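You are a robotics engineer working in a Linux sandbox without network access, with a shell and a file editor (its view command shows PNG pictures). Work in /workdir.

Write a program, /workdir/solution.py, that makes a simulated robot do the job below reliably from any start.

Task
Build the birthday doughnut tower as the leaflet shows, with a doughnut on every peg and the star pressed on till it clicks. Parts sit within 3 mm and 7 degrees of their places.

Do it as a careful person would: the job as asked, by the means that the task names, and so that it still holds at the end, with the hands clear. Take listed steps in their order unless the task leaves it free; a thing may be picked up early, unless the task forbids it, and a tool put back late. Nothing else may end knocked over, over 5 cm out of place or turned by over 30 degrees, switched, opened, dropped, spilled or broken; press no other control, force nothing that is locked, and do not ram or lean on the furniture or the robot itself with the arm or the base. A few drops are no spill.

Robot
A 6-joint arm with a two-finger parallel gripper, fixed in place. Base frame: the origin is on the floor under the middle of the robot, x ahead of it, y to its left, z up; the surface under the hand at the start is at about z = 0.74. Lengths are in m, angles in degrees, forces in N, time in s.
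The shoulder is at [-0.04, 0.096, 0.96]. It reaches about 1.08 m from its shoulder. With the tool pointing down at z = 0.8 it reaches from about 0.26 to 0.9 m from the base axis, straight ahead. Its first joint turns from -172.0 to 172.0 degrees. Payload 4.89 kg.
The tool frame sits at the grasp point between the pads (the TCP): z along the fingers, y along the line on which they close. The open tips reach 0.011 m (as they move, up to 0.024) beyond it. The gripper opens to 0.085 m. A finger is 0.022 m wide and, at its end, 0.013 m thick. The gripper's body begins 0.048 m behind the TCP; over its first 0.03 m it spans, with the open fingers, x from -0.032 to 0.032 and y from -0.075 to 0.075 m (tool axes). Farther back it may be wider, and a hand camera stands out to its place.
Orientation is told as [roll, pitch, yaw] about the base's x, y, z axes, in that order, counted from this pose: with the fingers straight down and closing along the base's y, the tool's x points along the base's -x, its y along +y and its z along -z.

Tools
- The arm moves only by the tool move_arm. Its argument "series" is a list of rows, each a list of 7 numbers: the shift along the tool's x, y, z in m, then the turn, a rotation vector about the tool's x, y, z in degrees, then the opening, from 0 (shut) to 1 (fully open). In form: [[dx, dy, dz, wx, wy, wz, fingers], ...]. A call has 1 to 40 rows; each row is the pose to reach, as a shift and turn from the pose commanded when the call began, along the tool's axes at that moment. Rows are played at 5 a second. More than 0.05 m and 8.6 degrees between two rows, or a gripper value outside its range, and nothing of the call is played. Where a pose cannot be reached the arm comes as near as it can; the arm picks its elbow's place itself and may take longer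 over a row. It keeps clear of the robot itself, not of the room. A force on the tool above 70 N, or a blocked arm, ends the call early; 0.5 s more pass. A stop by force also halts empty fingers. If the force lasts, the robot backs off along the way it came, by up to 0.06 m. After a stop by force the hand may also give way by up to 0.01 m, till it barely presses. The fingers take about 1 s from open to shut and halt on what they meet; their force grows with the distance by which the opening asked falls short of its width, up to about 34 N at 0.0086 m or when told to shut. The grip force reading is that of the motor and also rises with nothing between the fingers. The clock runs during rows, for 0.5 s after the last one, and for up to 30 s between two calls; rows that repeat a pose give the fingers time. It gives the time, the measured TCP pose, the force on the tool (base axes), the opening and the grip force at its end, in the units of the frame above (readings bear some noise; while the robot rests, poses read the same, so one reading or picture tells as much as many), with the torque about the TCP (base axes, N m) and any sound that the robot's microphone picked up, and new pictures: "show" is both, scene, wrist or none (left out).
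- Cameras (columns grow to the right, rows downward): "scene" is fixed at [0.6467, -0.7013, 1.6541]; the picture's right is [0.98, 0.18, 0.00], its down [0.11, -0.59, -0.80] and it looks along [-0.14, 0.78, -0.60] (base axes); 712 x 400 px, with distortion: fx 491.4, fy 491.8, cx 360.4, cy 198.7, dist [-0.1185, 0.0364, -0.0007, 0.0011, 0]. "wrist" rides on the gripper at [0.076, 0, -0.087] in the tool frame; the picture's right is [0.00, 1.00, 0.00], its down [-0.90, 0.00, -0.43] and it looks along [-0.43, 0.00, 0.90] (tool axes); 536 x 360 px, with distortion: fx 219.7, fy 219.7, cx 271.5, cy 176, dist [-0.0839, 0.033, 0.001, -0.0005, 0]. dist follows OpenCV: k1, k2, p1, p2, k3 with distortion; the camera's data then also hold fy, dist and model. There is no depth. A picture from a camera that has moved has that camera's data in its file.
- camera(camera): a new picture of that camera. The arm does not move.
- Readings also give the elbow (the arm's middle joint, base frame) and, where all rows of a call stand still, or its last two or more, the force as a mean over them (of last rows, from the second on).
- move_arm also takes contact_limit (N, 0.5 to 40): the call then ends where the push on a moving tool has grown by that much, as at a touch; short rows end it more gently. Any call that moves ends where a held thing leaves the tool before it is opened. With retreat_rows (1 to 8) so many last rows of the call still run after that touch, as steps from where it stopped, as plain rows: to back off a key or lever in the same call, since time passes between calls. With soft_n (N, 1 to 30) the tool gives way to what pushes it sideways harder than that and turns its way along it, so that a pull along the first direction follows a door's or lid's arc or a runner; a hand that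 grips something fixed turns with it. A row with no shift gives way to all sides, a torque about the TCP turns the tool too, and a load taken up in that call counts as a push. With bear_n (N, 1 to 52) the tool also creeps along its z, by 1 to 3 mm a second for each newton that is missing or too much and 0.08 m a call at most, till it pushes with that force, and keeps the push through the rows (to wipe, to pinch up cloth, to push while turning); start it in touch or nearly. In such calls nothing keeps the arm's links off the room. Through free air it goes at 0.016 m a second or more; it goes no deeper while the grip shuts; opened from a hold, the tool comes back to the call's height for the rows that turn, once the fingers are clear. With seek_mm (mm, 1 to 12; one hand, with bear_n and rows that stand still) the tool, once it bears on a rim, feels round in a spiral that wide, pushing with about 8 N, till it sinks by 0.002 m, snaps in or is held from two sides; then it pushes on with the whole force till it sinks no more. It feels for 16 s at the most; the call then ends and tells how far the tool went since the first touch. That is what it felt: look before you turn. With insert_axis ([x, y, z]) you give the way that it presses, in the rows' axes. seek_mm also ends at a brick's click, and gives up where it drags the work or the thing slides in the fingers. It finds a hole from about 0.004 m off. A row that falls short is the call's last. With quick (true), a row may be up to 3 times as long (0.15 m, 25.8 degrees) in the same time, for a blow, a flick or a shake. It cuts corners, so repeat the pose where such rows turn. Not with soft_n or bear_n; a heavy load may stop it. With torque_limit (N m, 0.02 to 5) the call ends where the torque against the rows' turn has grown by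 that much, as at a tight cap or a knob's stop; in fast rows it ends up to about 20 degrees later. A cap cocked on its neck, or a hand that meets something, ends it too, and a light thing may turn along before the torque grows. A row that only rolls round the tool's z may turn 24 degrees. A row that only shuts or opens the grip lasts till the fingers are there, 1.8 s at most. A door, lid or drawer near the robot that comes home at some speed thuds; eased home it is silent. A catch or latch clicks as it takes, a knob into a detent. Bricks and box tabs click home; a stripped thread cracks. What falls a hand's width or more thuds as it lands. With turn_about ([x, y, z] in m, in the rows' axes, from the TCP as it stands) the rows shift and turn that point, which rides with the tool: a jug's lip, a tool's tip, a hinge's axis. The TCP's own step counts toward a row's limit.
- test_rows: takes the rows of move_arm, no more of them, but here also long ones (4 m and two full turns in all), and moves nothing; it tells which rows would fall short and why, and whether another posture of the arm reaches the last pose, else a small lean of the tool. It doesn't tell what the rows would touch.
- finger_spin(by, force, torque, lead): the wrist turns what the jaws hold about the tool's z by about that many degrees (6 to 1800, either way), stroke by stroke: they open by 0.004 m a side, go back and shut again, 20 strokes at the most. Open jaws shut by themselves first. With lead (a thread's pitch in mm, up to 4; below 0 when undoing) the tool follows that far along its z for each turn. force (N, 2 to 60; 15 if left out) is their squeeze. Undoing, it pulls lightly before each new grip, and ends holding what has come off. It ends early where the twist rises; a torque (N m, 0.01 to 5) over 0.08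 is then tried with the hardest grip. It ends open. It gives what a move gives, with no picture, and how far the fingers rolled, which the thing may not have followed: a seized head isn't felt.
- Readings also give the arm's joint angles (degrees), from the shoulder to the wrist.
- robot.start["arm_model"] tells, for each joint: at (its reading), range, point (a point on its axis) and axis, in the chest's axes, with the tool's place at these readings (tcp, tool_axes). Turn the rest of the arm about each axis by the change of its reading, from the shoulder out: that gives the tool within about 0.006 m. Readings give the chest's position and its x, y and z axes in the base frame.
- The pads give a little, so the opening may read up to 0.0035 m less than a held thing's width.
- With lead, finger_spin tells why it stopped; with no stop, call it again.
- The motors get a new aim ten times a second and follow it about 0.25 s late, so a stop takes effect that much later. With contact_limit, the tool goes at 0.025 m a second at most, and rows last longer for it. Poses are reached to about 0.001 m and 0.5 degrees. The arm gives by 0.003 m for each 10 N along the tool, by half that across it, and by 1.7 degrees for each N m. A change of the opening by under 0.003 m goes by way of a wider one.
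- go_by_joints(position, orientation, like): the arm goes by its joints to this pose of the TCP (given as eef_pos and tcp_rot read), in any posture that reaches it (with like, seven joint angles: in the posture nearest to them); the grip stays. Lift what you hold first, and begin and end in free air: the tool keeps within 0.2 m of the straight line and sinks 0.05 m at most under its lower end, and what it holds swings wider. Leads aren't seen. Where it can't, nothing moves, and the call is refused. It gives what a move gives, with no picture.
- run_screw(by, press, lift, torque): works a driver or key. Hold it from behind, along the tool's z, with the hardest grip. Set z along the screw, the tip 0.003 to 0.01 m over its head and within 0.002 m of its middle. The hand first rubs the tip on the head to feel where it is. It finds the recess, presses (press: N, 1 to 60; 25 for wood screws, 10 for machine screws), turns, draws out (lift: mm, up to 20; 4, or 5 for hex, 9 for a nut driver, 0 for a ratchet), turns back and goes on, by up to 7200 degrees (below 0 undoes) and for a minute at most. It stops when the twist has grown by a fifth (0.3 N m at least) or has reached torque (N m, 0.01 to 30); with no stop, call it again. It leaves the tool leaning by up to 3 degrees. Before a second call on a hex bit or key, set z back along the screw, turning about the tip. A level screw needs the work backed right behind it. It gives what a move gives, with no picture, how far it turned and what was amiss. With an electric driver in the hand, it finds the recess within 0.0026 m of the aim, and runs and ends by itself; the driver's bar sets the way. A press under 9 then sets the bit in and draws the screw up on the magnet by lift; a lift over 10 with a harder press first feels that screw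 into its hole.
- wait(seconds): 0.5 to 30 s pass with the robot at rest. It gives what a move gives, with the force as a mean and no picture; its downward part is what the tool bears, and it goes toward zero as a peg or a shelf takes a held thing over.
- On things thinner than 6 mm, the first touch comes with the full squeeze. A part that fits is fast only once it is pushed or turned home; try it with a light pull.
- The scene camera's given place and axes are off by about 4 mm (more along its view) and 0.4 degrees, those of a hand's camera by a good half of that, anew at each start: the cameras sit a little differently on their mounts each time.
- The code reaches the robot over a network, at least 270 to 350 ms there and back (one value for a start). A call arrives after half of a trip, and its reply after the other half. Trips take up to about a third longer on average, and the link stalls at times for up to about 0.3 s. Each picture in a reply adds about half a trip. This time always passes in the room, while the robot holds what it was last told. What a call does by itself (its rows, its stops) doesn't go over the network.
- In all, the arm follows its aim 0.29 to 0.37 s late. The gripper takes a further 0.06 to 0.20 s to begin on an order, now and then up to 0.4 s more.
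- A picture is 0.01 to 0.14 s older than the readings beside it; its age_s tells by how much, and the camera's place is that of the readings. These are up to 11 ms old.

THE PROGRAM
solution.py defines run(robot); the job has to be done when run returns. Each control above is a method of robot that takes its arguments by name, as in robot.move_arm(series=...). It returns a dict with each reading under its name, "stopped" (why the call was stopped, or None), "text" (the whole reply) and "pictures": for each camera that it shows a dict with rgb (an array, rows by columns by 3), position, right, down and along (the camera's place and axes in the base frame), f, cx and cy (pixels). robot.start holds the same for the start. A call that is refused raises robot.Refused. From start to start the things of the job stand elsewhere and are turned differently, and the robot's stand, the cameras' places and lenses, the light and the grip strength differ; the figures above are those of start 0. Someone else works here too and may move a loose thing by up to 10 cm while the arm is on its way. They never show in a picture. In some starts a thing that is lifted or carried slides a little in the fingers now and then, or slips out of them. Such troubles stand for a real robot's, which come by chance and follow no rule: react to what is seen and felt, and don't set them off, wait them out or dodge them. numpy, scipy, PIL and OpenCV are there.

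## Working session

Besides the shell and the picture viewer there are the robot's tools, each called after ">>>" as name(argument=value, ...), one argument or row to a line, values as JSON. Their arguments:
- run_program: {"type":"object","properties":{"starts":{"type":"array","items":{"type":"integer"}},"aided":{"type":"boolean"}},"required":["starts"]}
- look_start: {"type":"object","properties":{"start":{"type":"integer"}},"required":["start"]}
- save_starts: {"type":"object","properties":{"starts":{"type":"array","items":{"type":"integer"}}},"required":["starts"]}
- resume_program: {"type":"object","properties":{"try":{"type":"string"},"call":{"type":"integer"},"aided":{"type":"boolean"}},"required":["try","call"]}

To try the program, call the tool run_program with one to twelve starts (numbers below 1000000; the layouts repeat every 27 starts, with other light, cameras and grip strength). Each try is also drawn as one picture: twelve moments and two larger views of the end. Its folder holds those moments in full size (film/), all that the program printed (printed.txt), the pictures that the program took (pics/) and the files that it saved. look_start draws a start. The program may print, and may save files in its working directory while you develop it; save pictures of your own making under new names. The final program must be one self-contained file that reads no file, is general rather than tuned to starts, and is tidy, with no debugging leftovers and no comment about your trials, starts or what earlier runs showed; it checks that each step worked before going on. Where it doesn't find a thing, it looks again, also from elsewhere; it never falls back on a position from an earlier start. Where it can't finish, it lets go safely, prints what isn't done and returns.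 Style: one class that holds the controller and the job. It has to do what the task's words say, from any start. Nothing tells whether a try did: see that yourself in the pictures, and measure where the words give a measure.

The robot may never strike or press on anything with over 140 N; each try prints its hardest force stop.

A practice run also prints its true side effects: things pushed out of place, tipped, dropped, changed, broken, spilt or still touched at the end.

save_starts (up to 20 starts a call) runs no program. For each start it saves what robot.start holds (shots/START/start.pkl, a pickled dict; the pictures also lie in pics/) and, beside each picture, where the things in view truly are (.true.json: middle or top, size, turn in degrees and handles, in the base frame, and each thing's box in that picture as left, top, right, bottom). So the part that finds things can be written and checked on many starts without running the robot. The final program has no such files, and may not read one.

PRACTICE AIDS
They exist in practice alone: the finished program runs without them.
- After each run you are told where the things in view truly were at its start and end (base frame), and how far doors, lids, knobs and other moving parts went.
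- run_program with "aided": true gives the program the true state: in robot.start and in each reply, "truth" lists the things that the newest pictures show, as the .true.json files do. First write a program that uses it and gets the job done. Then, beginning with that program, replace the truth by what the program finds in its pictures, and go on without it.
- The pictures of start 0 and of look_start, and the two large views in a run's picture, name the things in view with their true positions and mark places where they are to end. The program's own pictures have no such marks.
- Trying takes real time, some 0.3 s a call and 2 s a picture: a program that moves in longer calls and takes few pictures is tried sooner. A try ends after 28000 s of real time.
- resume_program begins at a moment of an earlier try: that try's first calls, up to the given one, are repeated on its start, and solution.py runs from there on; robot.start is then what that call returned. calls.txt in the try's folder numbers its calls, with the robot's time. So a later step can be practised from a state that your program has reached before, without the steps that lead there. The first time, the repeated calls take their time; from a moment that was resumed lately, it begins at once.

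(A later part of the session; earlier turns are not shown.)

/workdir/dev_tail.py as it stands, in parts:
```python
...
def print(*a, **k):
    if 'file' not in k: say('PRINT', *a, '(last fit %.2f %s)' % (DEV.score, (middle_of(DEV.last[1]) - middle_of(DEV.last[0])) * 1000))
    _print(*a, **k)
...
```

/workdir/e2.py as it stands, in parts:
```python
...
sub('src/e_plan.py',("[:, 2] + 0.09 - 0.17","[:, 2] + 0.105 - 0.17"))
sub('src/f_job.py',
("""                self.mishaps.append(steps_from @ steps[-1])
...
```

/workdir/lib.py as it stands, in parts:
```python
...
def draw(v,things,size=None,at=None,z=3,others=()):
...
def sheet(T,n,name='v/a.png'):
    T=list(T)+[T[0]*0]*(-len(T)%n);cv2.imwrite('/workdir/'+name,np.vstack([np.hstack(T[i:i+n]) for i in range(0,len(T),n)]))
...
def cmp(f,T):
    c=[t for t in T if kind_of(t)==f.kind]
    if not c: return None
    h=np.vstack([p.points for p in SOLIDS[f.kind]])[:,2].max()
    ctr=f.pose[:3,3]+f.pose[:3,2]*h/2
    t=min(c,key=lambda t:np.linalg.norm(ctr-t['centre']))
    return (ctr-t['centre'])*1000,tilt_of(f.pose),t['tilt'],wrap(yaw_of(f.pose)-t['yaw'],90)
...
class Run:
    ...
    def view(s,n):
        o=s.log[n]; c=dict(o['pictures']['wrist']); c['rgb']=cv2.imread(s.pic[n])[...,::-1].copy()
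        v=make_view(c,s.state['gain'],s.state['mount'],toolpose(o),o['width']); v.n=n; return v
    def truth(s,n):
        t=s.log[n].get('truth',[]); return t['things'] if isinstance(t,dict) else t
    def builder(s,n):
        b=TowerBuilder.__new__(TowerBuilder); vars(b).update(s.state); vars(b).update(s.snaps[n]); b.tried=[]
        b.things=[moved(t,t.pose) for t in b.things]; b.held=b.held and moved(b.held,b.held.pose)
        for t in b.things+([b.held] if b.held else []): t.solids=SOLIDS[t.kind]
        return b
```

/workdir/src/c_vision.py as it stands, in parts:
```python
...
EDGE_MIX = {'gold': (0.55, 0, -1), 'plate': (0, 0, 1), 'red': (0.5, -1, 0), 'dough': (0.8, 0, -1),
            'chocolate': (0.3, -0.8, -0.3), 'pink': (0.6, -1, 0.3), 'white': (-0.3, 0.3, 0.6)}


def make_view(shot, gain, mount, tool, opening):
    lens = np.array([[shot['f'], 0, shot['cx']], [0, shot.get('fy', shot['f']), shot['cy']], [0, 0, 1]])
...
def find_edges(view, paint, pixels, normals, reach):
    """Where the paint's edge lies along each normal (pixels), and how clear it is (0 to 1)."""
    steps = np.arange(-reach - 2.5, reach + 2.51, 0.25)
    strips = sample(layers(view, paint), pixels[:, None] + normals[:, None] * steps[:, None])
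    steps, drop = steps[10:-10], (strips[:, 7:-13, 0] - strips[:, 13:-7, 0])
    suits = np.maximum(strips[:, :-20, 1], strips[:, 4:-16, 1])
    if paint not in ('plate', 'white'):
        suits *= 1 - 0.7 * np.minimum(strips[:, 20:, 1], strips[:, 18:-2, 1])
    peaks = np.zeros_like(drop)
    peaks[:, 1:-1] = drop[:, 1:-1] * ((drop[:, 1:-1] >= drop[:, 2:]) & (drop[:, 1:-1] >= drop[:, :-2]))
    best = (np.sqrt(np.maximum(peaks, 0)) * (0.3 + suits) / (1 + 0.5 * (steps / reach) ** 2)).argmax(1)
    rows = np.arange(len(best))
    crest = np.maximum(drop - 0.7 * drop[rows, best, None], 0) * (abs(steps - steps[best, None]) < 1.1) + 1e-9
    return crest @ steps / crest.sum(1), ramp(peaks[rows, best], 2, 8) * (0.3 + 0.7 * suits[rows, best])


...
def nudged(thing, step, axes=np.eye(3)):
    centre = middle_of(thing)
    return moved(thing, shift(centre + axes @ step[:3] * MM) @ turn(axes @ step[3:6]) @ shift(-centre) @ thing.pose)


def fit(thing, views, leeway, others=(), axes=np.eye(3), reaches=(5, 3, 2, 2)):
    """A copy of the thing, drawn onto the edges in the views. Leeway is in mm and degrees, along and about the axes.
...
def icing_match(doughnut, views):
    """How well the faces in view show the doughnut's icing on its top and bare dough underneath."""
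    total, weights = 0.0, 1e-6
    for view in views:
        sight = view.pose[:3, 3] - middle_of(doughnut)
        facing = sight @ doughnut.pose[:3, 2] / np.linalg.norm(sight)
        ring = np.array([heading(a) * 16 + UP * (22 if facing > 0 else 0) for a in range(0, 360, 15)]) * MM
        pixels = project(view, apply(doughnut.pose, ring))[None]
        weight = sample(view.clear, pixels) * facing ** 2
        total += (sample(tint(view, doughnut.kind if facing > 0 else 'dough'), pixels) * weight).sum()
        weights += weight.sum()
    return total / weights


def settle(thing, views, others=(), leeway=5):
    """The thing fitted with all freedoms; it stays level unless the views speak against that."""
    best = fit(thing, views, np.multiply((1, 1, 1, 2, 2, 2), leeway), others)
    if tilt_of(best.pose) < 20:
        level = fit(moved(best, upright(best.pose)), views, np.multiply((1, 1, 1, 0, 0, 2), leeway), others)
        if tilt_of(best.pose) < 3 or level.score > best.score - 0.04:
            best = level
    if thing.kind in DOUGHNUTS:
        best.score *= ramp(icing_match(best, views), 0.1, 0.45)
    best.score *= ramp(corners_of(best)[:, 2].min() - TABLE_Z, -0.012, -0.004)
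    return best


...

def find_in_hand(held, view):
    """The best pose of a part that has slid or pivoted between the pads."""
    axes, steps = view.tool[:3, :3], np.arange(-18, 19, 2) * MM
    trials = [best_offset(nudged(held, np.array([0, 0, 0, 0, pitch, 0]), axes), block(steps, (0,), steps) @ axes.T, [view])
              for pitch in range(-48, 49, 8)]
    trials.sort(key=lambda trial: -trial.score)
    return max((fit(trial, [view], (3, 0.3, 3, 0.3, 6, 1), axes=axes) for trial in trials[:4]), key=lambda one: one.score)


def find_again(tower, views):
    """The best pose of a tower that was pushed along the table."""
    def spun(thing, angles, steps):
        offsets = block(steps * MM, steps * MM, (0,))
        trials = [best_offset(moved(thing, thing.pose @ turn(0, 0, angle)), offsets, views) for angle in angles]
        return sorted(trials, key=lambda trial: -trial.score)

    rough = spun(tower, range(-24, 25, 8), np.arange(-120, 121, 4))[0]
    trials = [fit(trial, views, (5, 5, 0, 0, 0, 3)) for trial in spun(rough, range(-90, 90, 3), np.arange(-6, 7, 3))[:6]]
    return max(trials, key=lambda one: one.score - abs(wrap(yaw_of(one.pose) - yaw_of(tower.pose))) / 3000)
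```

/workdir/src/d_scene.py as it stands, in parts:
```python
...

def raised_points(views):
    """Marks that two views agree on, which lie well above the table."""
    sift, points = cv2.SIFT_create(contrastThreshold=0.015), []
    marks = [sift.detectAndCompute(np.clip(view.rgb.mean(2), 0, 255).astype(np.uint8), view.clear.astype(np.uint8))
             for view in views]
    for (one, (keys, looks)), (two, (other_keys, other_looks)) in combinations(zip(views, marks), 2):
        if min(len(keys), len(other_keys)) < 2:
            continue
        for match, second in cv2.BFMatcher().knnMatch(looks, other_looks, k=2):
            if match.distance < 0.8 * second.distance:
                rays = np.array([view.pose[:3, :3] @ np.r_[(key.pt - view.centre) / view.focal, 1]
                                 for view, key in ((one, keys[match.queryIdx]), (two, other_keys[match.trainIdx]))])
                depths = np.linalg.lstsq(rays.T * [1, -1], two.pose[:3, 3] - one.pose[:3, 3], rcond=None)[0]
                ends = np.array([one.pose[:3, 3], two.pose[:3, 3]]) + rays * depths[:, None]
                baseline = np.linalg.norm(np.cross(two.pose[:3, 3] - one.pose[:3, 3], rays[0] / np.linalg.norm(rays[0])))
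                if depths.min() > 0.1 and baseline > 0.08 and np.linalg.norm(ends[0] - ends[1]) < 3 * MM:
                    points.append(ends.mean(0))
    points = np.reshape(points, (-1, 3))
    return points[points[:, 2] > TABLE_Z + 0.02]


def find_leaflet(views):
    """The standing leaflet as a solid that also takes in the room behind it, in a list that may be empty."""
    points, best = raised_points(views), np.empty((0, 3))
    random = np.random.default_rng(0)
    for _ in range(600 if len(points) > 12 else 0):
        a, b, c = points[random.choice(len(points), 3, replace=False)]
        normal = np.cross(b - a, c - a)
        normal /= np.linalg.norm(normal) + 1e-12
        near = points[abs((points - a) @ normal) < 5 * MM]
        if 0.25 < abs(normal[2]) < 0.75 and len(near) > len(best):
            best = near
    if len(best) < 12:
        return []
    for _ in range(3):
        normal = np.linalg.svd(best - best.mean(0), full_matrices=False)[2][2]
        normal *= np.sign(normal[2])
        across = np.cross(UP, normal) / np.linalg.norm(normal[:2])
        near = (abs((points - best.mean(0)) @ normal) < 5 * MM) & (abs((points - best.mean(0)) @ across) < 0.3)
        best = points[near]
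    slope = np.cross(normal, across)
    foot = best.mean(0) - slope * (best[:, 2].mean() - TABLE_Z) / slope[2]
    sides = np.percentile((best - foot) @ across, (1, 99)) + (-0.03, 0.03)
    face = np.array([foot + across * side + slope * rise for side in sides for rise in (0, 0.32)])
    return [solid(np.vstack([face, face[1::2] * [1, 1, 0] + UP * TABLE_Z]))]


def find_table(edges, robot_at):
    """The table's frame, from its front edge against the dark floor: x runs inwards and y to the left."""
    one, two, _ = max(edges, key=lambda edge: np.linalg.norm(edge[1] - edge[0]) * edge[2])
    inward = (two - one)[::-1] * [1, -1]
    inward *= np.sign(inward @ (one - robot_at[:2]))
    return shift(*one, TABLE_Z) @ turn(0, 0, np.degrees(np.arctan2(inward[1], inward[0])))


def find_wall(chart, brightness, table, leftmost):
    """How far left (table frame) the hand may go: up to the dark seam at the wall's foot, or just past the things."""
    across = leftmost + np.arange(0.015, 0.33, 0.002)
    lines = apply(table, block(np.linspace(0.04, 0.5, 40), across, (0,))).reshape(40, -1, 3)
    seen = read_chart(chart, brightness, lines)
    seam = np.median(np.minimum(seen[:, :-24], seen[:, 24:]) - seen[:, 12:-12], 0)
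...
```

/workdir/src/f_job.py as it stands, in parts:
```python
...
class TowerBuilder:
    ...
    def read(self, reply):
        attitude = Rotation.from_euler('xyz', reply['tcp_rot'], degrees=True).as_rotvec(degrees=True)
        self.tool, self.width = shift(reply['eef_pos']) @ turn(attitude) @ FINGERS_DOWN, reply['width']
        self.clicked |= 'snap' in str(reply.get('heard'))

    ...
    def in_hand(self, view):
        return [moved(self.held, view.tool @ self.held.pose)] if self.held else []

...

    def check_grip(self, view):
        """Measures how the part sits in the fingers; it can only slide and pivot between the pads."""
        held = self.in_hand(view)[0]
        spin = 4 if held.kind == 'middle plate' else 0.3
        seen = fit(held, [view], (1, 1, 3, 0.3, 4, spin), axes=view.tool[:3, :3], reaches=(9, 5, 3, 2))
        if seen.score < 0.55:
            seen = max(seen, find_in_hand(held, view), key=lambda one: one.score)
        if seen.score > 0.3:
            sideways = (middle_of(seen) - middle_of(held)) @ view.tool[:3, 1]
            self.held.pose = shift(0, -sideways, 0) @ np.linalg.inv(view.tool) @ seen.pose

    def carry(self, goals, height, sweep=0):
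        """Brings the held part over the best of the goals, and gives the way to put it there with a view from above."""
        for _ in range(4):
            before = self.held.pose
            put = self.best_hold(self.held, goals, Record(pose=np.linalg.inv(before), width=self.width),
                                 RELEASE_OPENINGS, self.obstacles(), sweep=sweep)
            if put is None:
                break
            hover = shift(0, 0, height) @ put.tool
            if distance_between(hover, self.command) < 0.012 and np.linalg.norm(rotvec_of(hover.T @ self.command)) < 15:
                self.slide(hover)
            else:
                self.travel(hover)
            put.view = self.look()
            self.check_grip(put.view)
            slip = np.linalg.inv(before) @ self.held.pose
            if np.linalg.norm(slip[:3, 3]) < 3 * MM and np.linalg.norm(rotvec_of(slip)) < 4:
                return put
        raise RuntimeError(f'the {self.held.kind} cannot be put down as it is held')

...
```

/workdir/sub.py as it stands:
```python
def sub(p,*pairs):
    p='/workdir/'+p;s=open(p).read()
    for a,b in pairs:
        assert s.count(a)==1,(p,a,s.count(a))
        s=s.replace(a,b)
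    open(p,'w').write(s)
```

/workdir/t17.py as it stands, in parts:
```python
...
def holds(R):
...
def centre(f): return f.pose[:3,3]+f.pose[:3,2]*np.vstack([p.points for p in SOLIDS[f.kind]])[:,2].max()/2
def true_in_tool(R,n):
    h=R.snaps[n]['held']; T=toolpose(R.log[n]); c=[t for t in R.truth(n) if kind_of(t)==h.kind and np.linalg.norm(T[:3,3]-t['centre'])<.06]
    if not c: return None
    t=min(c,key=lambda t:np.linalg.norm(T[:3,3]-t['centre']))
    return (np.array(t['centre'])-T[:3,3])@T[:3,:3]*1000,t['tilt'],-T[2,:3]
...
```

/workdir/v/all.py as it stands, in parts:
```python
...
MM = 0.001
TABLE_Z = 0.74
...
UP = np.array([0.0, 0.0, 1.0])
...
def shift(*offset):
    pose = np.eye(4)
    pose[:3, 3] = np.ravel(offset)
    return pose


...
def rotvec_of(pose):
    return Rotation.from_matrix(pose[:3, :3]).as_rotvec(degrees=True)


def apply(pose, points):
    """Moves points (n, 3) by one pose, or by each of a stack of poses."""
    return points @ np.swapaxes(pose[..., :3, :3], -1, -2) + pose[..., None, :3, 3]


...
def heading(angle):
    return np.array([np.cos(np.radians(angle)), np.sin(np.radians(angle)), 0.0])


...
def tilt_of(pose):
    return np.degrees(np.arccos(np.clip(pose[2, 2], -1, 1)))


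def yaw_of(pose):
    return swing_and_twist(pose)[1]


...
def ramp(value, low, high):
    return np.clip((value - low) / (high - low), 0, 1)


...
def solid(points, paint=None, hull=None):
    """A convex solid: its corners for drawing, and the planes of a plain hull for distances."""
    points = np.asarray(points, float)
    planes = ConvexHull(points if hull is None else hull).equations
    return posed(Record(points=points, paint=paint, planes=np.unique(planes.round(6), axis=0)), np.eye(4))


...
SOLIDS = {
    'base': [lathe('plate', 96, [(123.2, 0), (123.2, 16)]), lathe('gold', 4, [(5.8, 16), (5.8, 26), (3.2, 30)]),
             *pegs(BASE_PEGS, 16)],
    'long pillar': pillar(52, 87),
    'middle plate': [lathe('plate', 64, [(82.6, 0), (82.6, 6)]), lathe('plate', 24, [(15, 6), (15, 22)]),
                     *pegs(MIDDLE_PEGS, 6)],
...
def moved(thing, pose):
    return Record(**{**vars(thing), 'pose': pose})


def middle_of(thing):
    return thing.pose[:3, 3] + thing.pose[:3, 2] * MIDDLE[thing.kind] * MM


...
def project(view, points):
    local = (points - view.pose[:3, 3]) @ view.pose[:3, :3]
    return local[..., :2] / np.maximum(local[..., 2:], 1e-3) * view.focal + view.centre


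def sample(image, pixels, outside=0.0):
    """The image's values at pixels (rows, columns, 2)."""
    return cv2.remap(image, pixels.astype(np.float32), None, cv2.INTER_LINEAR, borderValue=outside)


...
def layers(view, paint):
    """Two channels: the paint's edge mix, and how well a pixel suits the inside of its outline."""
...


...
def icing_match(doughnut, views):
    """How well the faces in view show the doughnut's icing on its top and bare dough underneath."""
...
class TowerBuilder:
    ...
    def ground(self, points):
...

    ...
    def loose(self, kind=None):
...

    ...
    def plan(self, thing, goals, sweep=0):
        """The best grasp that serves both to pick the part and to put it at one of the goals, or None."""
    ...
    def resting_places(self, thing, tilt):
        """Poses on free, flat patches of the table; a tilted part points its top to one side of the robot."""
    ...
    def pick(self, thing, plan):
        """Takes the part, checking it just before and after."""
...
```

View /workdir/v/a.png

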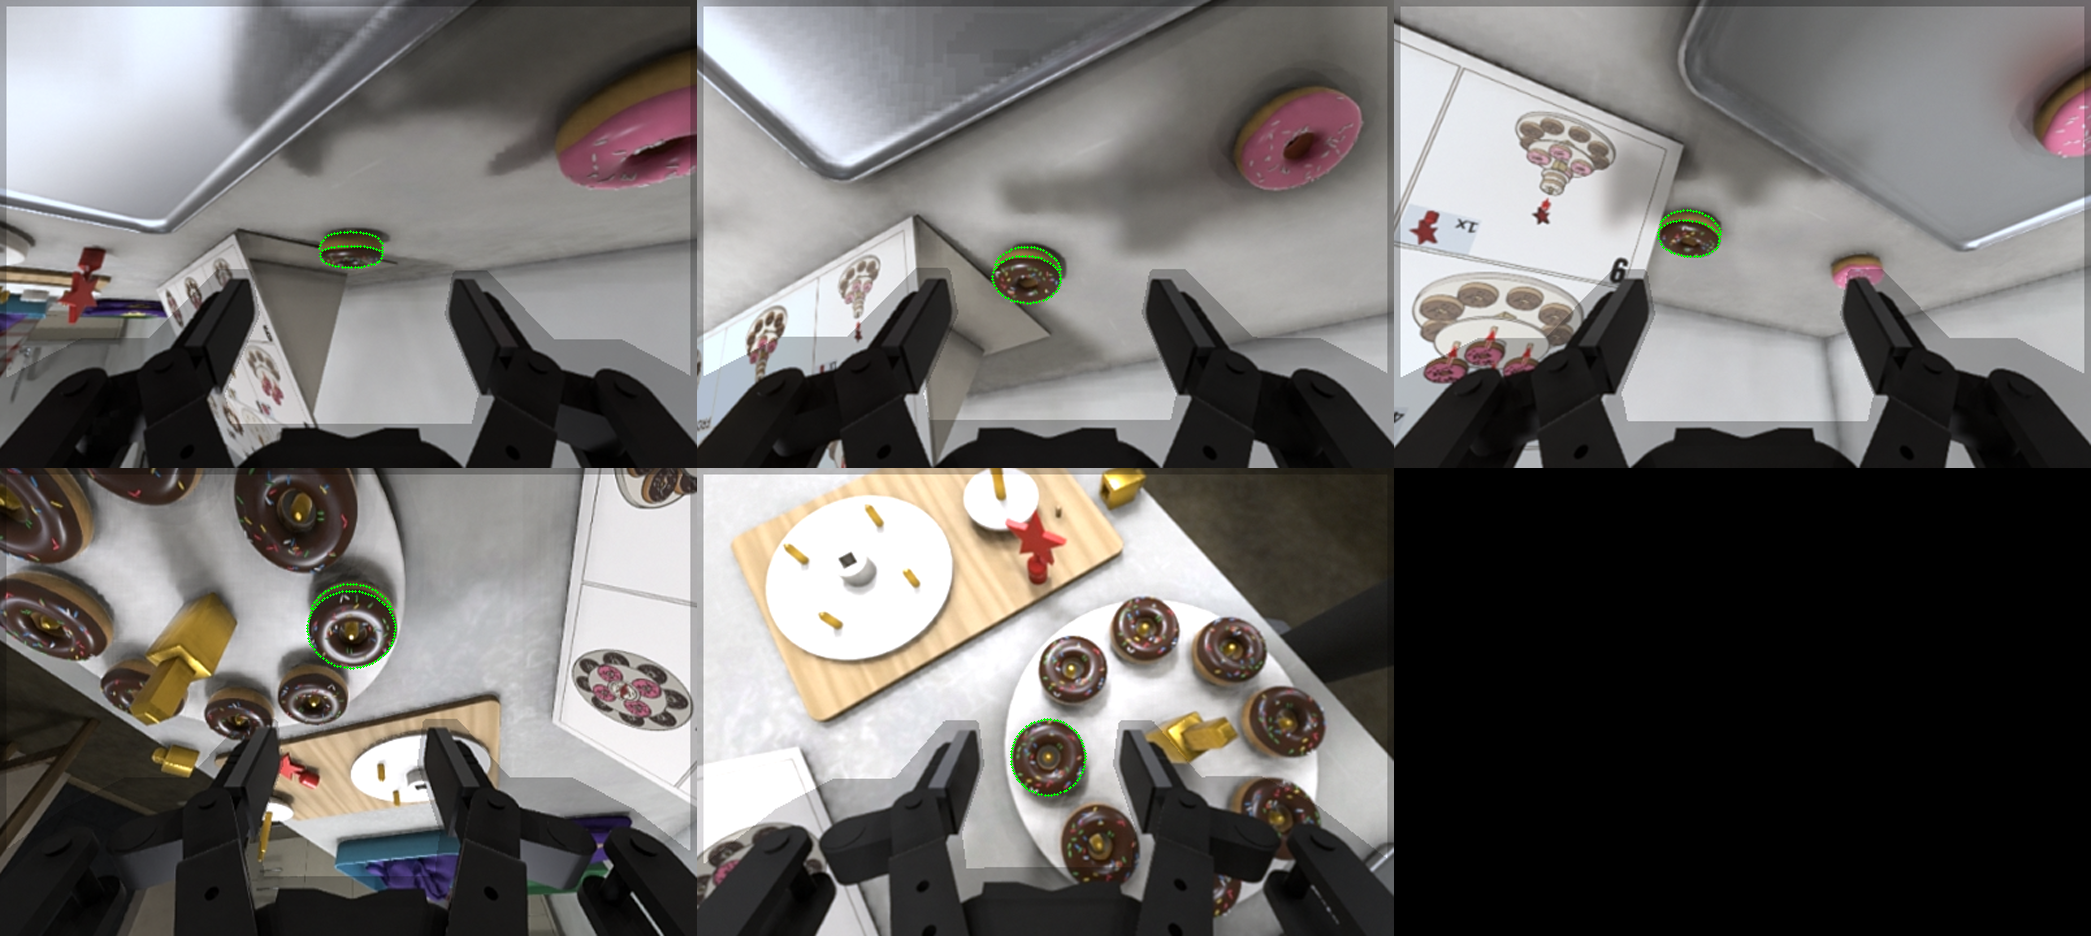

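```bash
cd /workdir && cat > t18.py <<'E'
from lib import *
T=[]
for name in ['010_start0']+[f'012_start{s}' for s in (1,8,13,20,5,11)]:
    R=Run(name); P=R.state['room'][0].points
    ns=[n for n in sorted(R.snaps)][:12]; views=[R.view(n) for n in ns]
    a=P[2]-P[0]; W=np.linalg.norm(a); a/=W; s=(P[1]-P[0])/.32; o=(P[0]+P[2])/2
    print(name,o,'W %.3f'%(W-.06),'lean %.1f'%np.degrees(np.arcsin(s[2])),'yaw %.1f'%np.degrees(np.arctan2(a[1],a[0])), 'table yaw %.1f'%yaw_of(R.state['table']))
    g=o+np.arange(-.28,.28,.001)[None,:,None]*a+np.arange(.34,-.03,-.001)[:,None,None]*s
    tot=0;w=1e-6
    for v in views:
        px=project(v,g); c=sample(v.clear,px)*((g-v.pose[:3,3])@v.pose[:3,2]>.03)/np.linalg.norm(g-v.pose[:3,3],axis=2)**2
        tot=tot+sample(v.rgb,px)*c[...,None]; w=w+c
    im=(tot/w[...,None]).clip(0,255).astype(np.uint8)[...,::-1].copy()
    for x in (-W/2,W/2): cv2.line(im,(int(280+x*1000),0),(int(280+x*1000),370),(0,0,255))
    T.append(im)
sheet(T,3)
E
python t18.py
```

```text
010_start0 [0.56 0.58 0.74] W 0.385 lean 60.0 yaw -43.5 table yaw 44.8
012_start1 [0.66 0.53 0.74] W 0.373 lean 60.1 yaw -41.4 table yaw 44.9
012_start8 [0.79 0.57 0.74] W 0.381 lean 60.0 yaw -39.8 table yaw 45.0
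012_start13 [0.61 0.59 0.74] W 0.373 lean 60.1 yaw -39.3 table yaw 44.9
012_start20 [0.71 0.58 0.74] W 0.384 lean 60.2 yaw -48.6 table yaw 45.0
012_start5 [0.71 0.58 0.74] W 0.382 lean 60.2 yaw -52.2 table yaw 45.1
012_start11 [0.6  0.62 0.74] W 0.382 lean 60.2 yaw -45.3 table yaw 44.9
```

View /workdir/v/a.png

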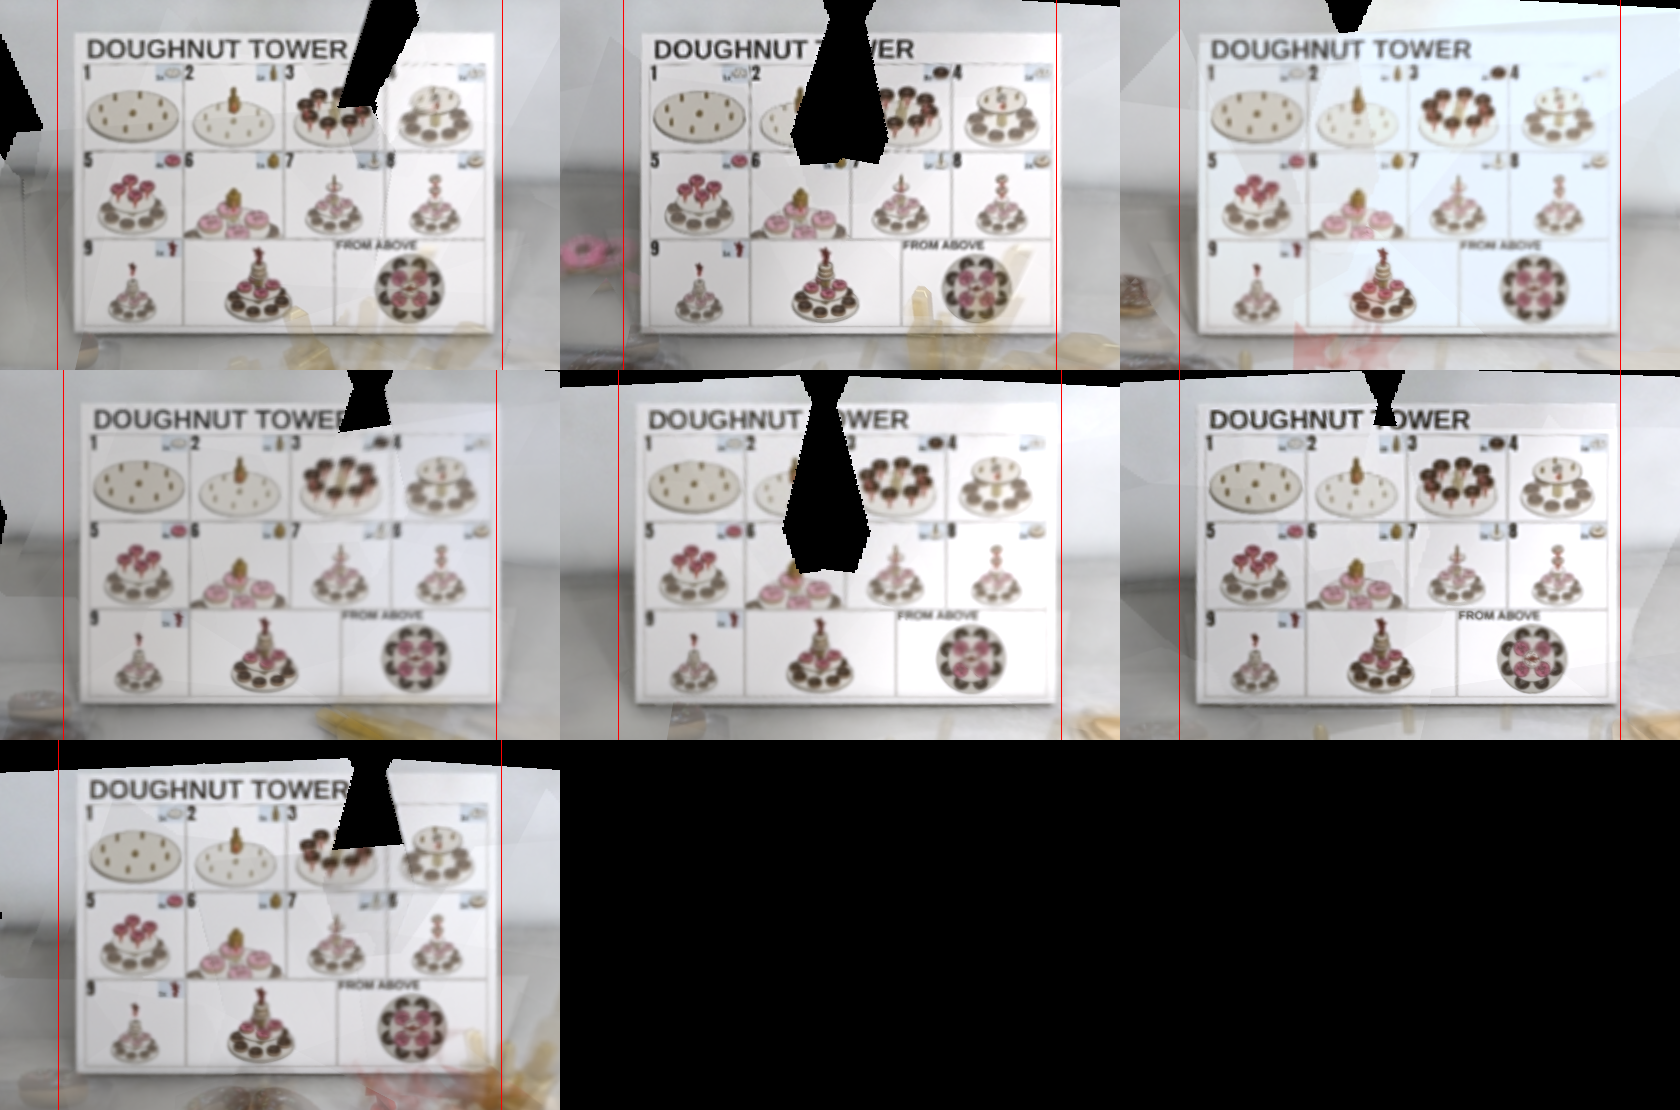

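```bash
cd /workdir && python - <<'E'
from lib import *
R=Run('012_start20')
for n in (130,131,132,133): o=R.log[n]; print(n,o['t'],o['eef_pos'],o['tcp_rot'],o['wrist_force'],o['width'],o['stopped'],len(o['args']['series']))
R=Run('012_start5')
for n in (126,127,128,129,130): o=R.log[n]; print(n,o['t'],o['eef_pos'],o['wrist_force'],o['width'],o['stopped'])
print([t['centre'] for t in R.truth(137) if 'choc' in t['name']])
for s,n in ((1,237),(20,236)):
    R=Run(f'012_start{s}'); v=R.view(n); t=R.snaps[n]['things'][-1]; print(icing_match(t,[v]))
    for r in (12,16,20,23):
        px=project(v,apply(t.pose,np.array([heading(a)*r+UP*21 for a in range(0,360,45)])*MM))[None]; print(r,sample(v.rgb,px)[0].round().astype(int).tolist())
E
grep -n "LOCATE" runs/012_start13/dev.txt | head -3; grep -B3 -m1 "LOCATE" runs/012_start13/dev.txt | cut -c1-140
```

```text
130 403.3 [0.2361, 0.7539, 0.8514] [0.1, -0.2, 65.9] [-0.1, 0.2, -0.3] 0.0708 None 2
131 405.4 [0.237, 0.754, 0.8252] [0.1, -0.2, 65.9] [0.9, 1.0, -0.1] 0.0708 None 4
132 409.0 [0.2371, 0.7544, 0.7679] [0.0, -0.2, 65.9] [-0.2, -0.4, 1.1] 0.0708 stopped in row 13: the force on the tool changed by as much as was asked; the commanded pose now lies on the row's line, as far along as the tool got 13
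133 411.1 [0.2378, 0.7549, 0.8384] [0.1, -0.2, 65.9] [0.3, -0.6, 0.1] 0.0708 None 6
126 382.2 [0.4238, 0.6193, 0.8554] [0.6, -1.2, -1.0] 0.0709 None
127 384.1 [0.4245, 0.619, 0.8296] [-0.7, 0.5, 0.1] 0.0709 None
128 387.9 [0.4236, 0.6198, 0.769] [-0.1, -0.2, 0.7] 0.0709 None
129 389.4 [0.4236, 0.6198, 0.7691] [0.1, 0.3, 0.1] 0.0491 None
130 391.3 [0.4236, 0.6198, 0.7691] [0.0, -0.9, 0.1] 0.0713 None
[[0.614, 0.465, 0.767], [0.662, 0.347, 0.767], [0.319, 0.723, 0.755], [0.498, 0.574, 0.755], [0.495, 0.347, 0.767], [0.491, 0.865, 0.751], [0.275, 0.874, 0.751], [0.38, 0.563, 0.755]]
0.0
12 [[109, 112, 106], [61, 47, 44], [62, 58, 65], [60, 50, 48], [74, 54, 33], [126, 116, 114], [58, 41, 32], [58, 43, 38]]
16 [[164, 158, 163], [152, 145, 150], [159, 154, 159], [187, 182, 186], [151, 142, 130], [202, 189, 197], [167, 171, 169], [196, 194, 202]]
20 [[113, 103, 99], [114, 101, 100], [95, 90, 84], [110, 100, 101], [81, 71, 67], [68, 53, 50], [72, 57, 52], [92, 78, 72]]
23 [[148, 139, 136], [71, 53, 43], [68, 39, 30], [58, 39, 30], [53, 36, 30], [52, 35, 29], [63, 51, 48], [66, 54, 47]]
0.25618505448236006
12 [[98, 79, 71], [78, 50, 36], [69, 45, 31], [71, 73, 44], [58, 36, 23], [63, 60, 67], [126, 72, 67], [76, 55, 46]]
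16 [[130, 99, 100], [129, 80, 73], [91, 72, 65], [77, 53, 45], [109, 94, 86], [98, 104, 83], [97, 90, 78], [103, 85, 82]]
20 [[125, 63, 61], [68, 44, 32], [92, 59, 51], [121, 78, 76], [140, 127, 128], [122, 101, 95], [78, 76, 49], [70, 44, 21]]
23 [[62, 38, 24], [58, 40, 33], [117, 92, 71], [91, 61, 54], [115, 94, 67], [116, 116, 85], [84, 83, 54], [77, 55, 27]]
15: 47   182   54   LOCATE score 0.90 [-1.6 -0.5] [ -5.6 -60.5] ERR [1.3 0.  0.2] tilt 0/0 yaw 0.0
233:468  1303   88   LOCATE score 0.61 [ 0.  -0.6] [0. 0.] ERR [1.3 0.  0.2] tilt 0/0 yaw 0.0
278:554  1537   95   LOCATE score 0.67 [ 0.3 -0.3] [0. 0.] ERR [1.3 0.  0.2] tilt 0/0 yaw 0.0
 39   152   50   grip w 24.2 d [0.3 0.  0.4] [0.  0.9 0. ] score 0.65 ERR [-0.6  0.1 -0.4] tilt 89/90 yaw -13.7
 41   160   50   grip w 24.0 d [ 0.4  0.  -0.3] [0.1 0.3 0.2] score 0.76 ERR [-0.1  0.2 -0.5] tilt 1/1 yaw -1.3
 41   160   51   tower False score 0.05 [-1.6  0.9]
 47   182   54   LOCATE score 0.90 [-1.6 -0.5] [ -5.6 -60.5] ERR [1.3 0.  0.2] tilt 0/0 yaw 0.0
```

```bash
cd /workdir && cat > e3.py <<'E'
from sub import sub
import re
sub('src/c_vision.py',
("""    if paint not in ('plate', 'white'):
        suits *= 1 - 0.7 * np.minimum(strips[:, 20:, 1], strips[:, 18:-2, 1])
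""","""    if paint in ('plate', 'white'):
        drop = np.maximum(drop, -SHADED * drop)
    else:
        suits *= 1 - 0.7 * np.minimum(strips[:, 20:, 1], strips[:, 18:-2, 1])
"""),
("""            'chocolate': (0.3, -0.8, -0.3), 'pink': (0.6, -1, 0.3), 'white': (-0.3, 0.3, 0.6)}
""","""            'chocolate': (0.3, -0.8, -0.3), 'pink': (0.6, -1, 0.3), 'white': (-0.3, 0.3, 0.6)}
# A pale part in shadow is darker than its ground; such an edge counts for this much.
SHADED = 0.5
"""),
("""        ring = np.array([heading(a) * 16 + UP * (22 if facing > 0 else 0) for a in range(0, 360, 15)]) * MM
""","""        ring = np.array([heading(a) * radius + UP * (21 if facing > 0 else 1)
                         for a in range(0, 360, 30) for radius in (13, 16, 19, 22)]) * MM
"""),
("ramp(icing_match(best, views), 0.1, 0.45)","ramp(icing_match(best, views), 0.08, 0.35)"),
)
s=open('src/c_vision.py').read()
a=s.index('def find_in_hand'); b=s.index('def find_again')
s=s[:a]+'''def find_in_hand(held, view):
    """The held part as the view shows it. It stays midway between the pads, and can only sink or pivot there."""
    jaws = view.tool[:3, 1]
    level = np.cross(UP, jaws) / np.linalg.norm(np.cross(UP, jaws))
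    axes = np.c_[level, jaws, np.cross(level, jaws)]
    leeway = (0.15, 1, 2, 0.2, 0.5, 3 if held.kind == 'middle plate' else 0.2)
    trials = [fit(nudged(held, np.array([0, 0, sunk, 0, 0, 0]), axes), [view], leeway, axes=axes, reaches=(4, 3, 2))
              for sunk in (0, 3, 6, 9, 12)]
    seen = max(trials, key=lambda one: one.score - 20 * np.linalg.norm(middle_of(one) - middle_of(held)))
    return moved(seen, shift(jaws * (jaws @ (middle_of(held) - middle_of(seen)))) @ seen.pose)


'''+s[b:]
open('src/c_vision.py','w').write(s)
s=open('src/f_job.py').read()
a=s.index('    def check_grip'); b=s.index('    def carry(')
s=s[:a]+'''    def check_grip(self, view):
        seen = find_in_hand(self.in_hand(view)[0], view)
        if seen.score > 0.3:
            self.held.pose = np.linalg.inv(view.tool) @ seen.pose

'''+s[b:]
open('src/f_job.py','w').write(s)
E
python e3.py && cat > t19.py <<'E'
from t17 import *
import lib
G=find_in_hand.__globals__
if len(sys.argv)>1: exec(sys.argv[1],G)
data=[]
if os.path.exists('v/hand.pkl'): data=pickle.load(open('v/hand.pkl','rb'))
else:
  for name in ['010_start0']+[f'012_start{s}' for s in (1,8,13,20,5,11)]:
    R=Run(name); tb=[t for t in R.truth(25) if 'base' in t['name']][0]; base=R.snaps[min(n for n in R.snaps if n>26)]['things'][0]
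    bias=cmp(base,R.truth(25))[0]*MM+[0,0,.0005]
    for kind,ns in holds(R):
        if kind=='star' and any(d[0]==name and d[1]==kind for d in data): continue
        ns=ns[:2]; h=R.snaps[ns[0]]['held']; vs=[R.view(n) for n in ns]
        ts=[true_in_tool(R,n) for n in ns]
        data.append((name,kind,ns,h,vs,[None if t is None else t[0]+bias@v.tool[:3,:3]*1000 for t,v in zip(ts,vs)]))
  pickle.dump(data,open('v/hand.pkl','wb'))
res={}
for name,kind,ns,h,vs,ts in data:
    h=moved(h,h.pose); h.solids=SOLIDS[kind]; h0=h.pose; nom=centre(h)*1000
    for i,(v,t) in enumerate(zip(vs,ts)):
        seen=find_in_hand(moved(h,v.tool@h.pose),v)
        if seen.score>.3: h.pose=np.linalg.inv(v.tool)@seen.pose
        ref=nom if t is None else t
        e=centre(h)*1000-ref; p=rotvec_of(h.pose@np.linalg.inv(h0))[1]
        res.setdefault((kind,i),[]).append(np.r_[e,p,seen.score,nom-ref])
        if np.hypot(e[0],e[2])>1.9 or abs(p)>2 or seen.score<.45: print(name,kind,ns[i],i,'T' if t is not None else 'N',e,'pitch %.1f score %.2f'%(p,seen.score),'nominal err',nom-ref)
for k,r in sorted(res.items()):
    r=np.array(r); print(k,len(r),'mean',r.mean(0)[[0,2,3,4]],'rms',np.sqrt((r**2).mean(0))[[0,1,2,3]],'nominal rms',np.sqrt((r**2).mean(0))[[5,7]])
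E
OMP_NUM_THREADS=1 python t19.py
```

```text
010_start0 chocolate 71 1 T [-1.78 -1.04  0.83] pitch 0.3 score 0.74 nominal err [-1.7  -1.04  0.95]
010_start0 chocolate 105 0 T [-1.41 -0.36  1.64] pitch -0.4 score 0.78 nominal err [-1.47 -0.36  1.53]
010_start0 chocolate 107 1 T [-2.53 -0.67  2.07] pitch -0.8 score 0.63 nominal err [-2.64 -0.67  1.75]
010_start0 chocolate 129 1 T [-2.26 -0.85  1.49] pitch -0.0 score 0.67 nominal err [-2.28 -0.85  1.74]
010_start0 chocolate 151 1 T [-1.55 -1.28  1.15] pitch -0.3 score 0.71 nominal err [-1.71 -1.28  0.35]
010_start0 chocolate 172 1 T [-1.45 -0.61  1.55] pitch 0.0 score 0.68 nominal err [-1.42 -0.61  0.83]
010_start0 chocolate 185 0 T [-1.63 -0.63  2.25] pitch -0.3 score 0.68 nominal err [-1.8  -0.63  1.73]
010_start0 chocolate 187 1 T [-1.34 -0.74  1.69] pitch -0.4 score 0.74 nominal err [-1.52 -0.74  1.2 ]
010_start0 pink 301 0 N [-0.15  0.   -1.9 ] pitch 0.8 score 0.89 nominal err [0. 0. 0.]
010_start0 top plate 397 1 T [-1.58 -0.68  1.86] pitch 0.3 score 0.97 nominal err [-1.69 -0.69  1.16]
012_start13 long pillar 39 0 T [-55.1  -23.32  14.56] pitch 0.5 score 0.65 nominal err [-55.23 -23.32  13.95]
012_start13 long pillar 41 1 T [-10.89 -48.6  -34.85] pitch 0.6 score 0.76 nominal err [-11.32 -48.61 -35.36]
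012_start13 chocolate 76 0 T [60.14  4.41  0.93] pitch 0.3 score 0.78 nominal err [60.26  4.41  1.1 ]
012_start13 chocolate 78 1 T [ 32.69 -51.42  -0.71] pitch 0.6 score 0.75 nominal err [ 32.92 -51.42   0.8 ]
012_start13 chocolate 92 0 T [59.36 10.81  0.86] pitch 0.6 score 0.80 nominal err [59.48 10.81  1.5 ]
012_start13 chocolate 94 1 T [ 32.63 -50.66  -1.45] pitch 1.1 score 0.71 nominal err [ 32.88 -50.66   0.42]
012_start13 chocolate 114 0 T [ 56.04 -20.69   1.41] pitch 0.1 score 0.79 nominal err [ 56.07 -20.69   2.02]
012_start13 chocolate 116 1 T [ 46.5  -37.06  -0.1 ] pitch 0.2 score 0.66 nominal err [ 46.55 -37.06   0.7 ]
012_start13 chocolate 136 0 T [60.14  6.19  0.37] pitch 0.2 score 0.77 nominal err [60.24  6.19  1.09]
012_start13 chocolate 138 1 T [ 48.27 -36.93   1.11] pitch 0.5 score 0.66 nominal err [ 48.44 -36.93   1.93]
012_start13 chocolate 154 0 T [ 54.   -25.64   1.4 ] pitch 0.1 score 0.72 nominal err [ 54.   -25.64   1.52]
012_start13 chocolate 156 1 T [ 31.56 -51.62  -0.41] pitch 0.5 score 0.62 nominal err [ 31.66 -51.62   1.23]
012_start13 chocolate 176 0 T [58.04 15.72  1.43] pitch 0.5 score 0.75 nominal err [58.15 15.72  2.  ]
012_start13 chocolate 178 1 T [ 32.64 -51.32  -1.41] pitch 1.0 score 0.68 nominal err [ 32.89 -51.32   1.13]
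012_start13 chocolate 198 0 T [59.82 -4.18  1.17] pitch 0.1 score 0.72 nominal err [59.89 -4.18  1.59]
012_start13 chocolate 200 1 T [58.91 13.76  1.88] pitch 0.2 score 0.74 nominal err [59.05 13.76  2.12]
012_start13 chocolate 213 0 T [ 56.74 -10.19 -14.81] pitch 0.1 score 0.59 nominal err [ 57.04 -10.19 -13.7 ]
012_start13 chocolate 215 1 T [ 42.47  41.44 -10.33] pitch 0.6 score 0.65 nominal err [ 42.47  41.44 -10.38]
012_start13 middle plate 242 0 T [ 32.61 -51.33   0.89] pitch -0.0 score 0.95 nominal err [ 32.34 -51.31   0.76]
012_start13 middle plate 244 1 T [ 22.09 -56.21   0.94] pitch -0.2 score 0.94 nominal err [ 21.88 -56.19   0.69]
012_start13 pink 264 0 T [54.52 27.95 -0.53] pitch 0.3 score 0.87 nominal err [54.6  27.95 -0.15]
012_start13 pink 266 1 T [ 40.84 -45.44  -2.01] pitch 0.9 score 0.78 nominal err [ 41.05 -45.44  -0.68]
012_start13 pink 279 0 T [ 58.98 -12.04   0.41] pitch -0.1 score 0.85 nominal err [ 59.   -12.04   0.36]
012_start13 pink 281 1 T [ 32.4  -51.68   0.04] pitch 0.2 score 0.76 nominal err [ 32.5  -51.68   0.69]
012_start13 pink 296 0 T [60.39  3.15  0.63] pitch 0.2 score 0.81 nominal err [60.42  3.15  0.37]
012_start13 pink 298 1 T [60.33  2.59 -0.97] pitch 0.1 score 0.83 nominal err [60.31  2.59 -1.93]
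012_start13 short pillar 345 0 T [ 48.43 -36.02   0.29] pitch -0.1 score 0.86 nominal err [ 48.44 -36.02   0.61]
012_start13 short pillar 347 1 T [ 47.56 -36.33   1.58] pitch -0.1 score 0.53 nominal err [ 47.57 -36.33   1.42]
012_start13 top plate 367 0 T [-12.64 -56.78 -20.21] pitch -0.2 score 0.99 nominal err [-12.57 -56.78 -20.33]
012_start13 top plate 369 1 T [ -8.84 -60.6    0.41] pitch -0.2 score 0.96 nominal err [ -8.7  -60.6    0.64]
012_start13 white 490 0 N [ 0.14 -0.    2.38] pitch -0.5 score 0.68 nominal err [0. 0. 0.]
012_start13 white 492 1 N [ 0.28 -0.    2.07] pitch -1.0 score 0.77 nominal err [0. 0. 0.]
012_start13 star 543 1 N [-0.01  0.   -1.81] pitch -0.2 score 0.43 nominal err [0. 0. 0.]
012_start20 chocolate 229 1 T [-0.92 -0.44  1.67] pitch -0.0 score 0.83 nominal err [-0.32 -0.44  1.2 ]
012_start20 short pillar 353 0 T [-0.47  0.74 -2.21] pitch 0.0 score 0.71 nominal err [-0.05  0.74 -2.42]
012_start20 top plate 392 1 T [-1.23 -0.27  1.62] pitch -0.0 score 0.93 nominal err [-1.27 -0.27  0.79]
012_start20 white 504 0 N [0.95 0.   2.43] pitch 0.0 score 0.39 nominal err [0. 0. 0.]
012_start20 white 506 1 N [1.19 0.   2.79] pitch -0.0 score 0.36 nominal err [0. 0. 0.]
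012_start11 chocolate 209 1 T [-1.14  0.16  1.53] pitch 0.3 score 0.76 nominal err [-1.54  0.16 -1.22]
012_start11 chocolate 232 1 T [-0.48 -0.23  1.92] pitch -0.2 score 0.75 nominal err [-0.51 -0.23  1.91]
012_start11 pink 278 1 T [ 0.74  0.63 -1.92] pitch 0.9 score 0.79 nominal err [ 0.96  0.63 -0.73]
012_start11 star 662 1 N [-0.04 -0.   -0.16] pitch -0.2 score 0.29 nominal err [0. 0. 0.]
('chocolate', 0) 58 mean [7.57 0.38 0.15 0.78] rms [21.58  5.33  2.12  0.31] nominal rms [21.62  2.15]
('chocolate', 1) 58 mean [5.11 0.34 0.25 0.72] rms [15.54 16.17  1.69  0.49] nominal rms [15.59  1.83]
('long pillar', 0) 8 mean [-6.95  1.96 -0.02  0.76] rms [19.49  8.26  5.17  0.21] nominal rms [19.53  5.42]
('long pillar', 1) 7 mean [-1.47 -4.8  -0.09  0.67] rms [ 4.17 18.38 13.18  0.32] nominal rms [ 4.33 13.37]
('middle plate', 0) 6 mean [5.4  0.37 0.05 0.96] rms [13.32 20.97  0.54  0.13] nominal rms [13.21  0.52]
('middle plate', 1) 6 mean [ 3.48  0.36 -0.08  0.96] rms [ 9.02 22.96  0.54  0.18] nominal rms [8.94 1.65]
('pink', 0) 25 mean [ 6.81 -0.09  0.04  0.86] rms [20.1   6.14  0.65  0.33] nominal rms [20.12  0.36]
('pink', 1) 25 mean [ 5.41 -0.18  0.08  0.79] rms [15.96 13.78  0.89  0.5 ] nominal rms [15.98  0.6 ]
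('short pillar', 0) 6 mean [ 7.71 -0.29 -0.07  0.83] rms [19.78 14.72  1.06  0.08] nominal rms [19.78  1.14]
('short pillar', 1) 6 mean [ 8.07  0.18 -0.05  0.64] rms [19.42 14.85  1.07  0.07] nominal rms [19.43  1.12]
('star', 0) 6 mean [-0.01 -0.11 -0.12  0.7 ] rms [0.04 0.   0.73 0.16] nominal rms [0. 0.]
('star', 1) 5 mean [-0.04 -0.19 -0.12  0.51] rms [0.04 0.   0.92 0.21] nominal rms [0. 0.]
('top plate', 0) 6 mean [-2.67 -2.62 -0.14  0.99] rms [ 5.21 23.19  8.3   0.15] nominal rms [5.17 8.31]
('top plate', 1) 6 mean [-2.27  1.11  0.06  0.96] rms [ 3.74 24.75  1.23  0.22] nominal rms [3.7  0.67]
('white', 0) 34 mean [ 0.1   0.46 -0.11  0.77] rms [0.31 0.13 0.93 0.32] nominal rms [0.03 0.07]
('white', 1) 34 mean [ 0.1   0.44 -0.04  0.75] rms [0.4  0.   1.06 0.55] nominal rms [0. 0.]
```

```bash
cd /workdir && cat > e4.py <<'E'
from sub import sub
s=open('src/d_scene.py').read()
a=s.index("    slope = np.cross(normal, across)"); b=s.index("def find_table")
s=s[:a]+'''    slope = np.cross(normal, across)
    foot = best.mean(0) - slope * (best[:, 2].mean() - TABLE_Z) / slope[2]
    sides = leaflet_sides(views, foot + across * np.percentile((best - foot) @ across, (1, 99)).mean(), across, slope)
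    face = np.array([side + slope * rise for side in sides for rise in (0, LEAFLET_LENGTH + 0.015)])
    return [solid(np.vstack([face, face[1::2] * [1, 1, 0] + UP * TABLE_Z]))]


def leaflet_sides(views, middle, across, slope):
    """The two ends of the leaflet's foot, a little apart from its edges, which are brighter than their ground."""
    aside = np.arange(-0.03, 0.03, MM)
    lines = middle + aside[:, None, None] * across + np.linspace(0.02, LEAFLET_LENGTH - 0.02, 40)[:, None] * slope
    contrast = np.zeros(len(aside))
    for view, side in product(views, (-across, across)):
        inner, outer = (project(view, lines + side * (LEAFLET_WIDTH / 2 + step)) for step in (-2 * MM, 2 * MM))
        drop = sample(layers(view, 'plate'), inner)[..., 0] - sample(layers(view, 'plate'), outer)[..., 0]
        contrast += (drop.clip(-30, 30) * sample(view.clear, inner) * sample(view.clear, outer)).sum(1)
    return [middle + across * (aside[contrast.argmax()] + side * (LEAFLET_WIDTH / 2 + 2 * MM)) for side in (-1, 1)]


'''+s[b:]
s=s.replace('''def raised_points(views):''','''LEAFLET_WIDTH, LEAFLET_LENGTH = 0.42, 0.3


def raised_points(views):''')
open('src/d_scene.py','w').write(s)
E
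python e4.py; cat > t18.py <<'E'
from lib import *
T=[]
for name in ['010_start0']+[f'012_start{s}' for s in (1,8,13,20,5,11)]:
    R=Run(name)
    ns=[n for n in sorted(R.snaps)][:12]; views=[R.view(n) for n in ns]
    P=find_leaflet(views)[0].points
    a=P[2]-P[0]; W=np.linalg.norm(a); a/=W; s=(P[1]-P[0])/.315; o=(P[0]+P[2])/2
    g=o+np.arange(-.28,.28,.001)[None,:,None]*a+np.arange(.34,-.03,-.001)[:,None,None]*s
    tot=0;w=1e-6
    for v in views:
        px=project(v,g); c=sample(v.clear,px)*((g-v.pose[:3,3])@v.pose[:3,2]>.03)/np.linalg.norm(g-v.pose[:3,3],axis=2)**2
        tot=tot+sample(v.rgb,px)*c[...,None]; w=w+c
    im=(tot/w[...,None]).clip(0,255).astype(np.uint8)[...,::-1].copy()
    for x in (-W/2,W/2): cv2.line(im,(int(280+x*1000),0),(int(280+x*1000),370),(0,0,255))
    T.append(im[::2])
    if name=='012_start8':
        b=R.builder(220); b.room[0]=find_leaflet(views)[0]; t=b.loose('chocolate')[0]
        for goals in (b.goals('chocolate')[0],b.resting_places(t,0)):
            p=b.plan(t,goals); print(p and (p.grasp.cost,p.pick.cost,p.put.cost,180-tilt_of(p.pick.tool),p.pick.opening))
        for n in (210,212):
            v=R.view(n); im=draw(v,[t],z=1.5); Q=b.room[0].points
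            for i,j in ((0,1),(1,4),(0,4),(2,3),(1,3),(0,2)): 
                L=np.linspace(Q[i],Q[j],60); L=L[(L-v.pose[:3,3])@v.pose[:3,2]>.03]
                for q in project(v,L): cv2.circle(im,tuple((q*1.5).astype(int)),1,(0,0,255),-1)
            cv2.imwrite(f'v/l{n}.png',im)
sheet(T,3); a=cv2.imread('v/a.png'); l=np.hstack([cv2.imread(f'v/l{n}.png') for n in (210,212)]); l=np.pad(l,((0,0),(0,a.shape[1]-l.shape[1]),(0,0))); cv2.imwrite('v/a.png',np.vstack([a,l]))
E
OMP_NUM_THREADS=1 python t18.py
```

```text
None
None
```

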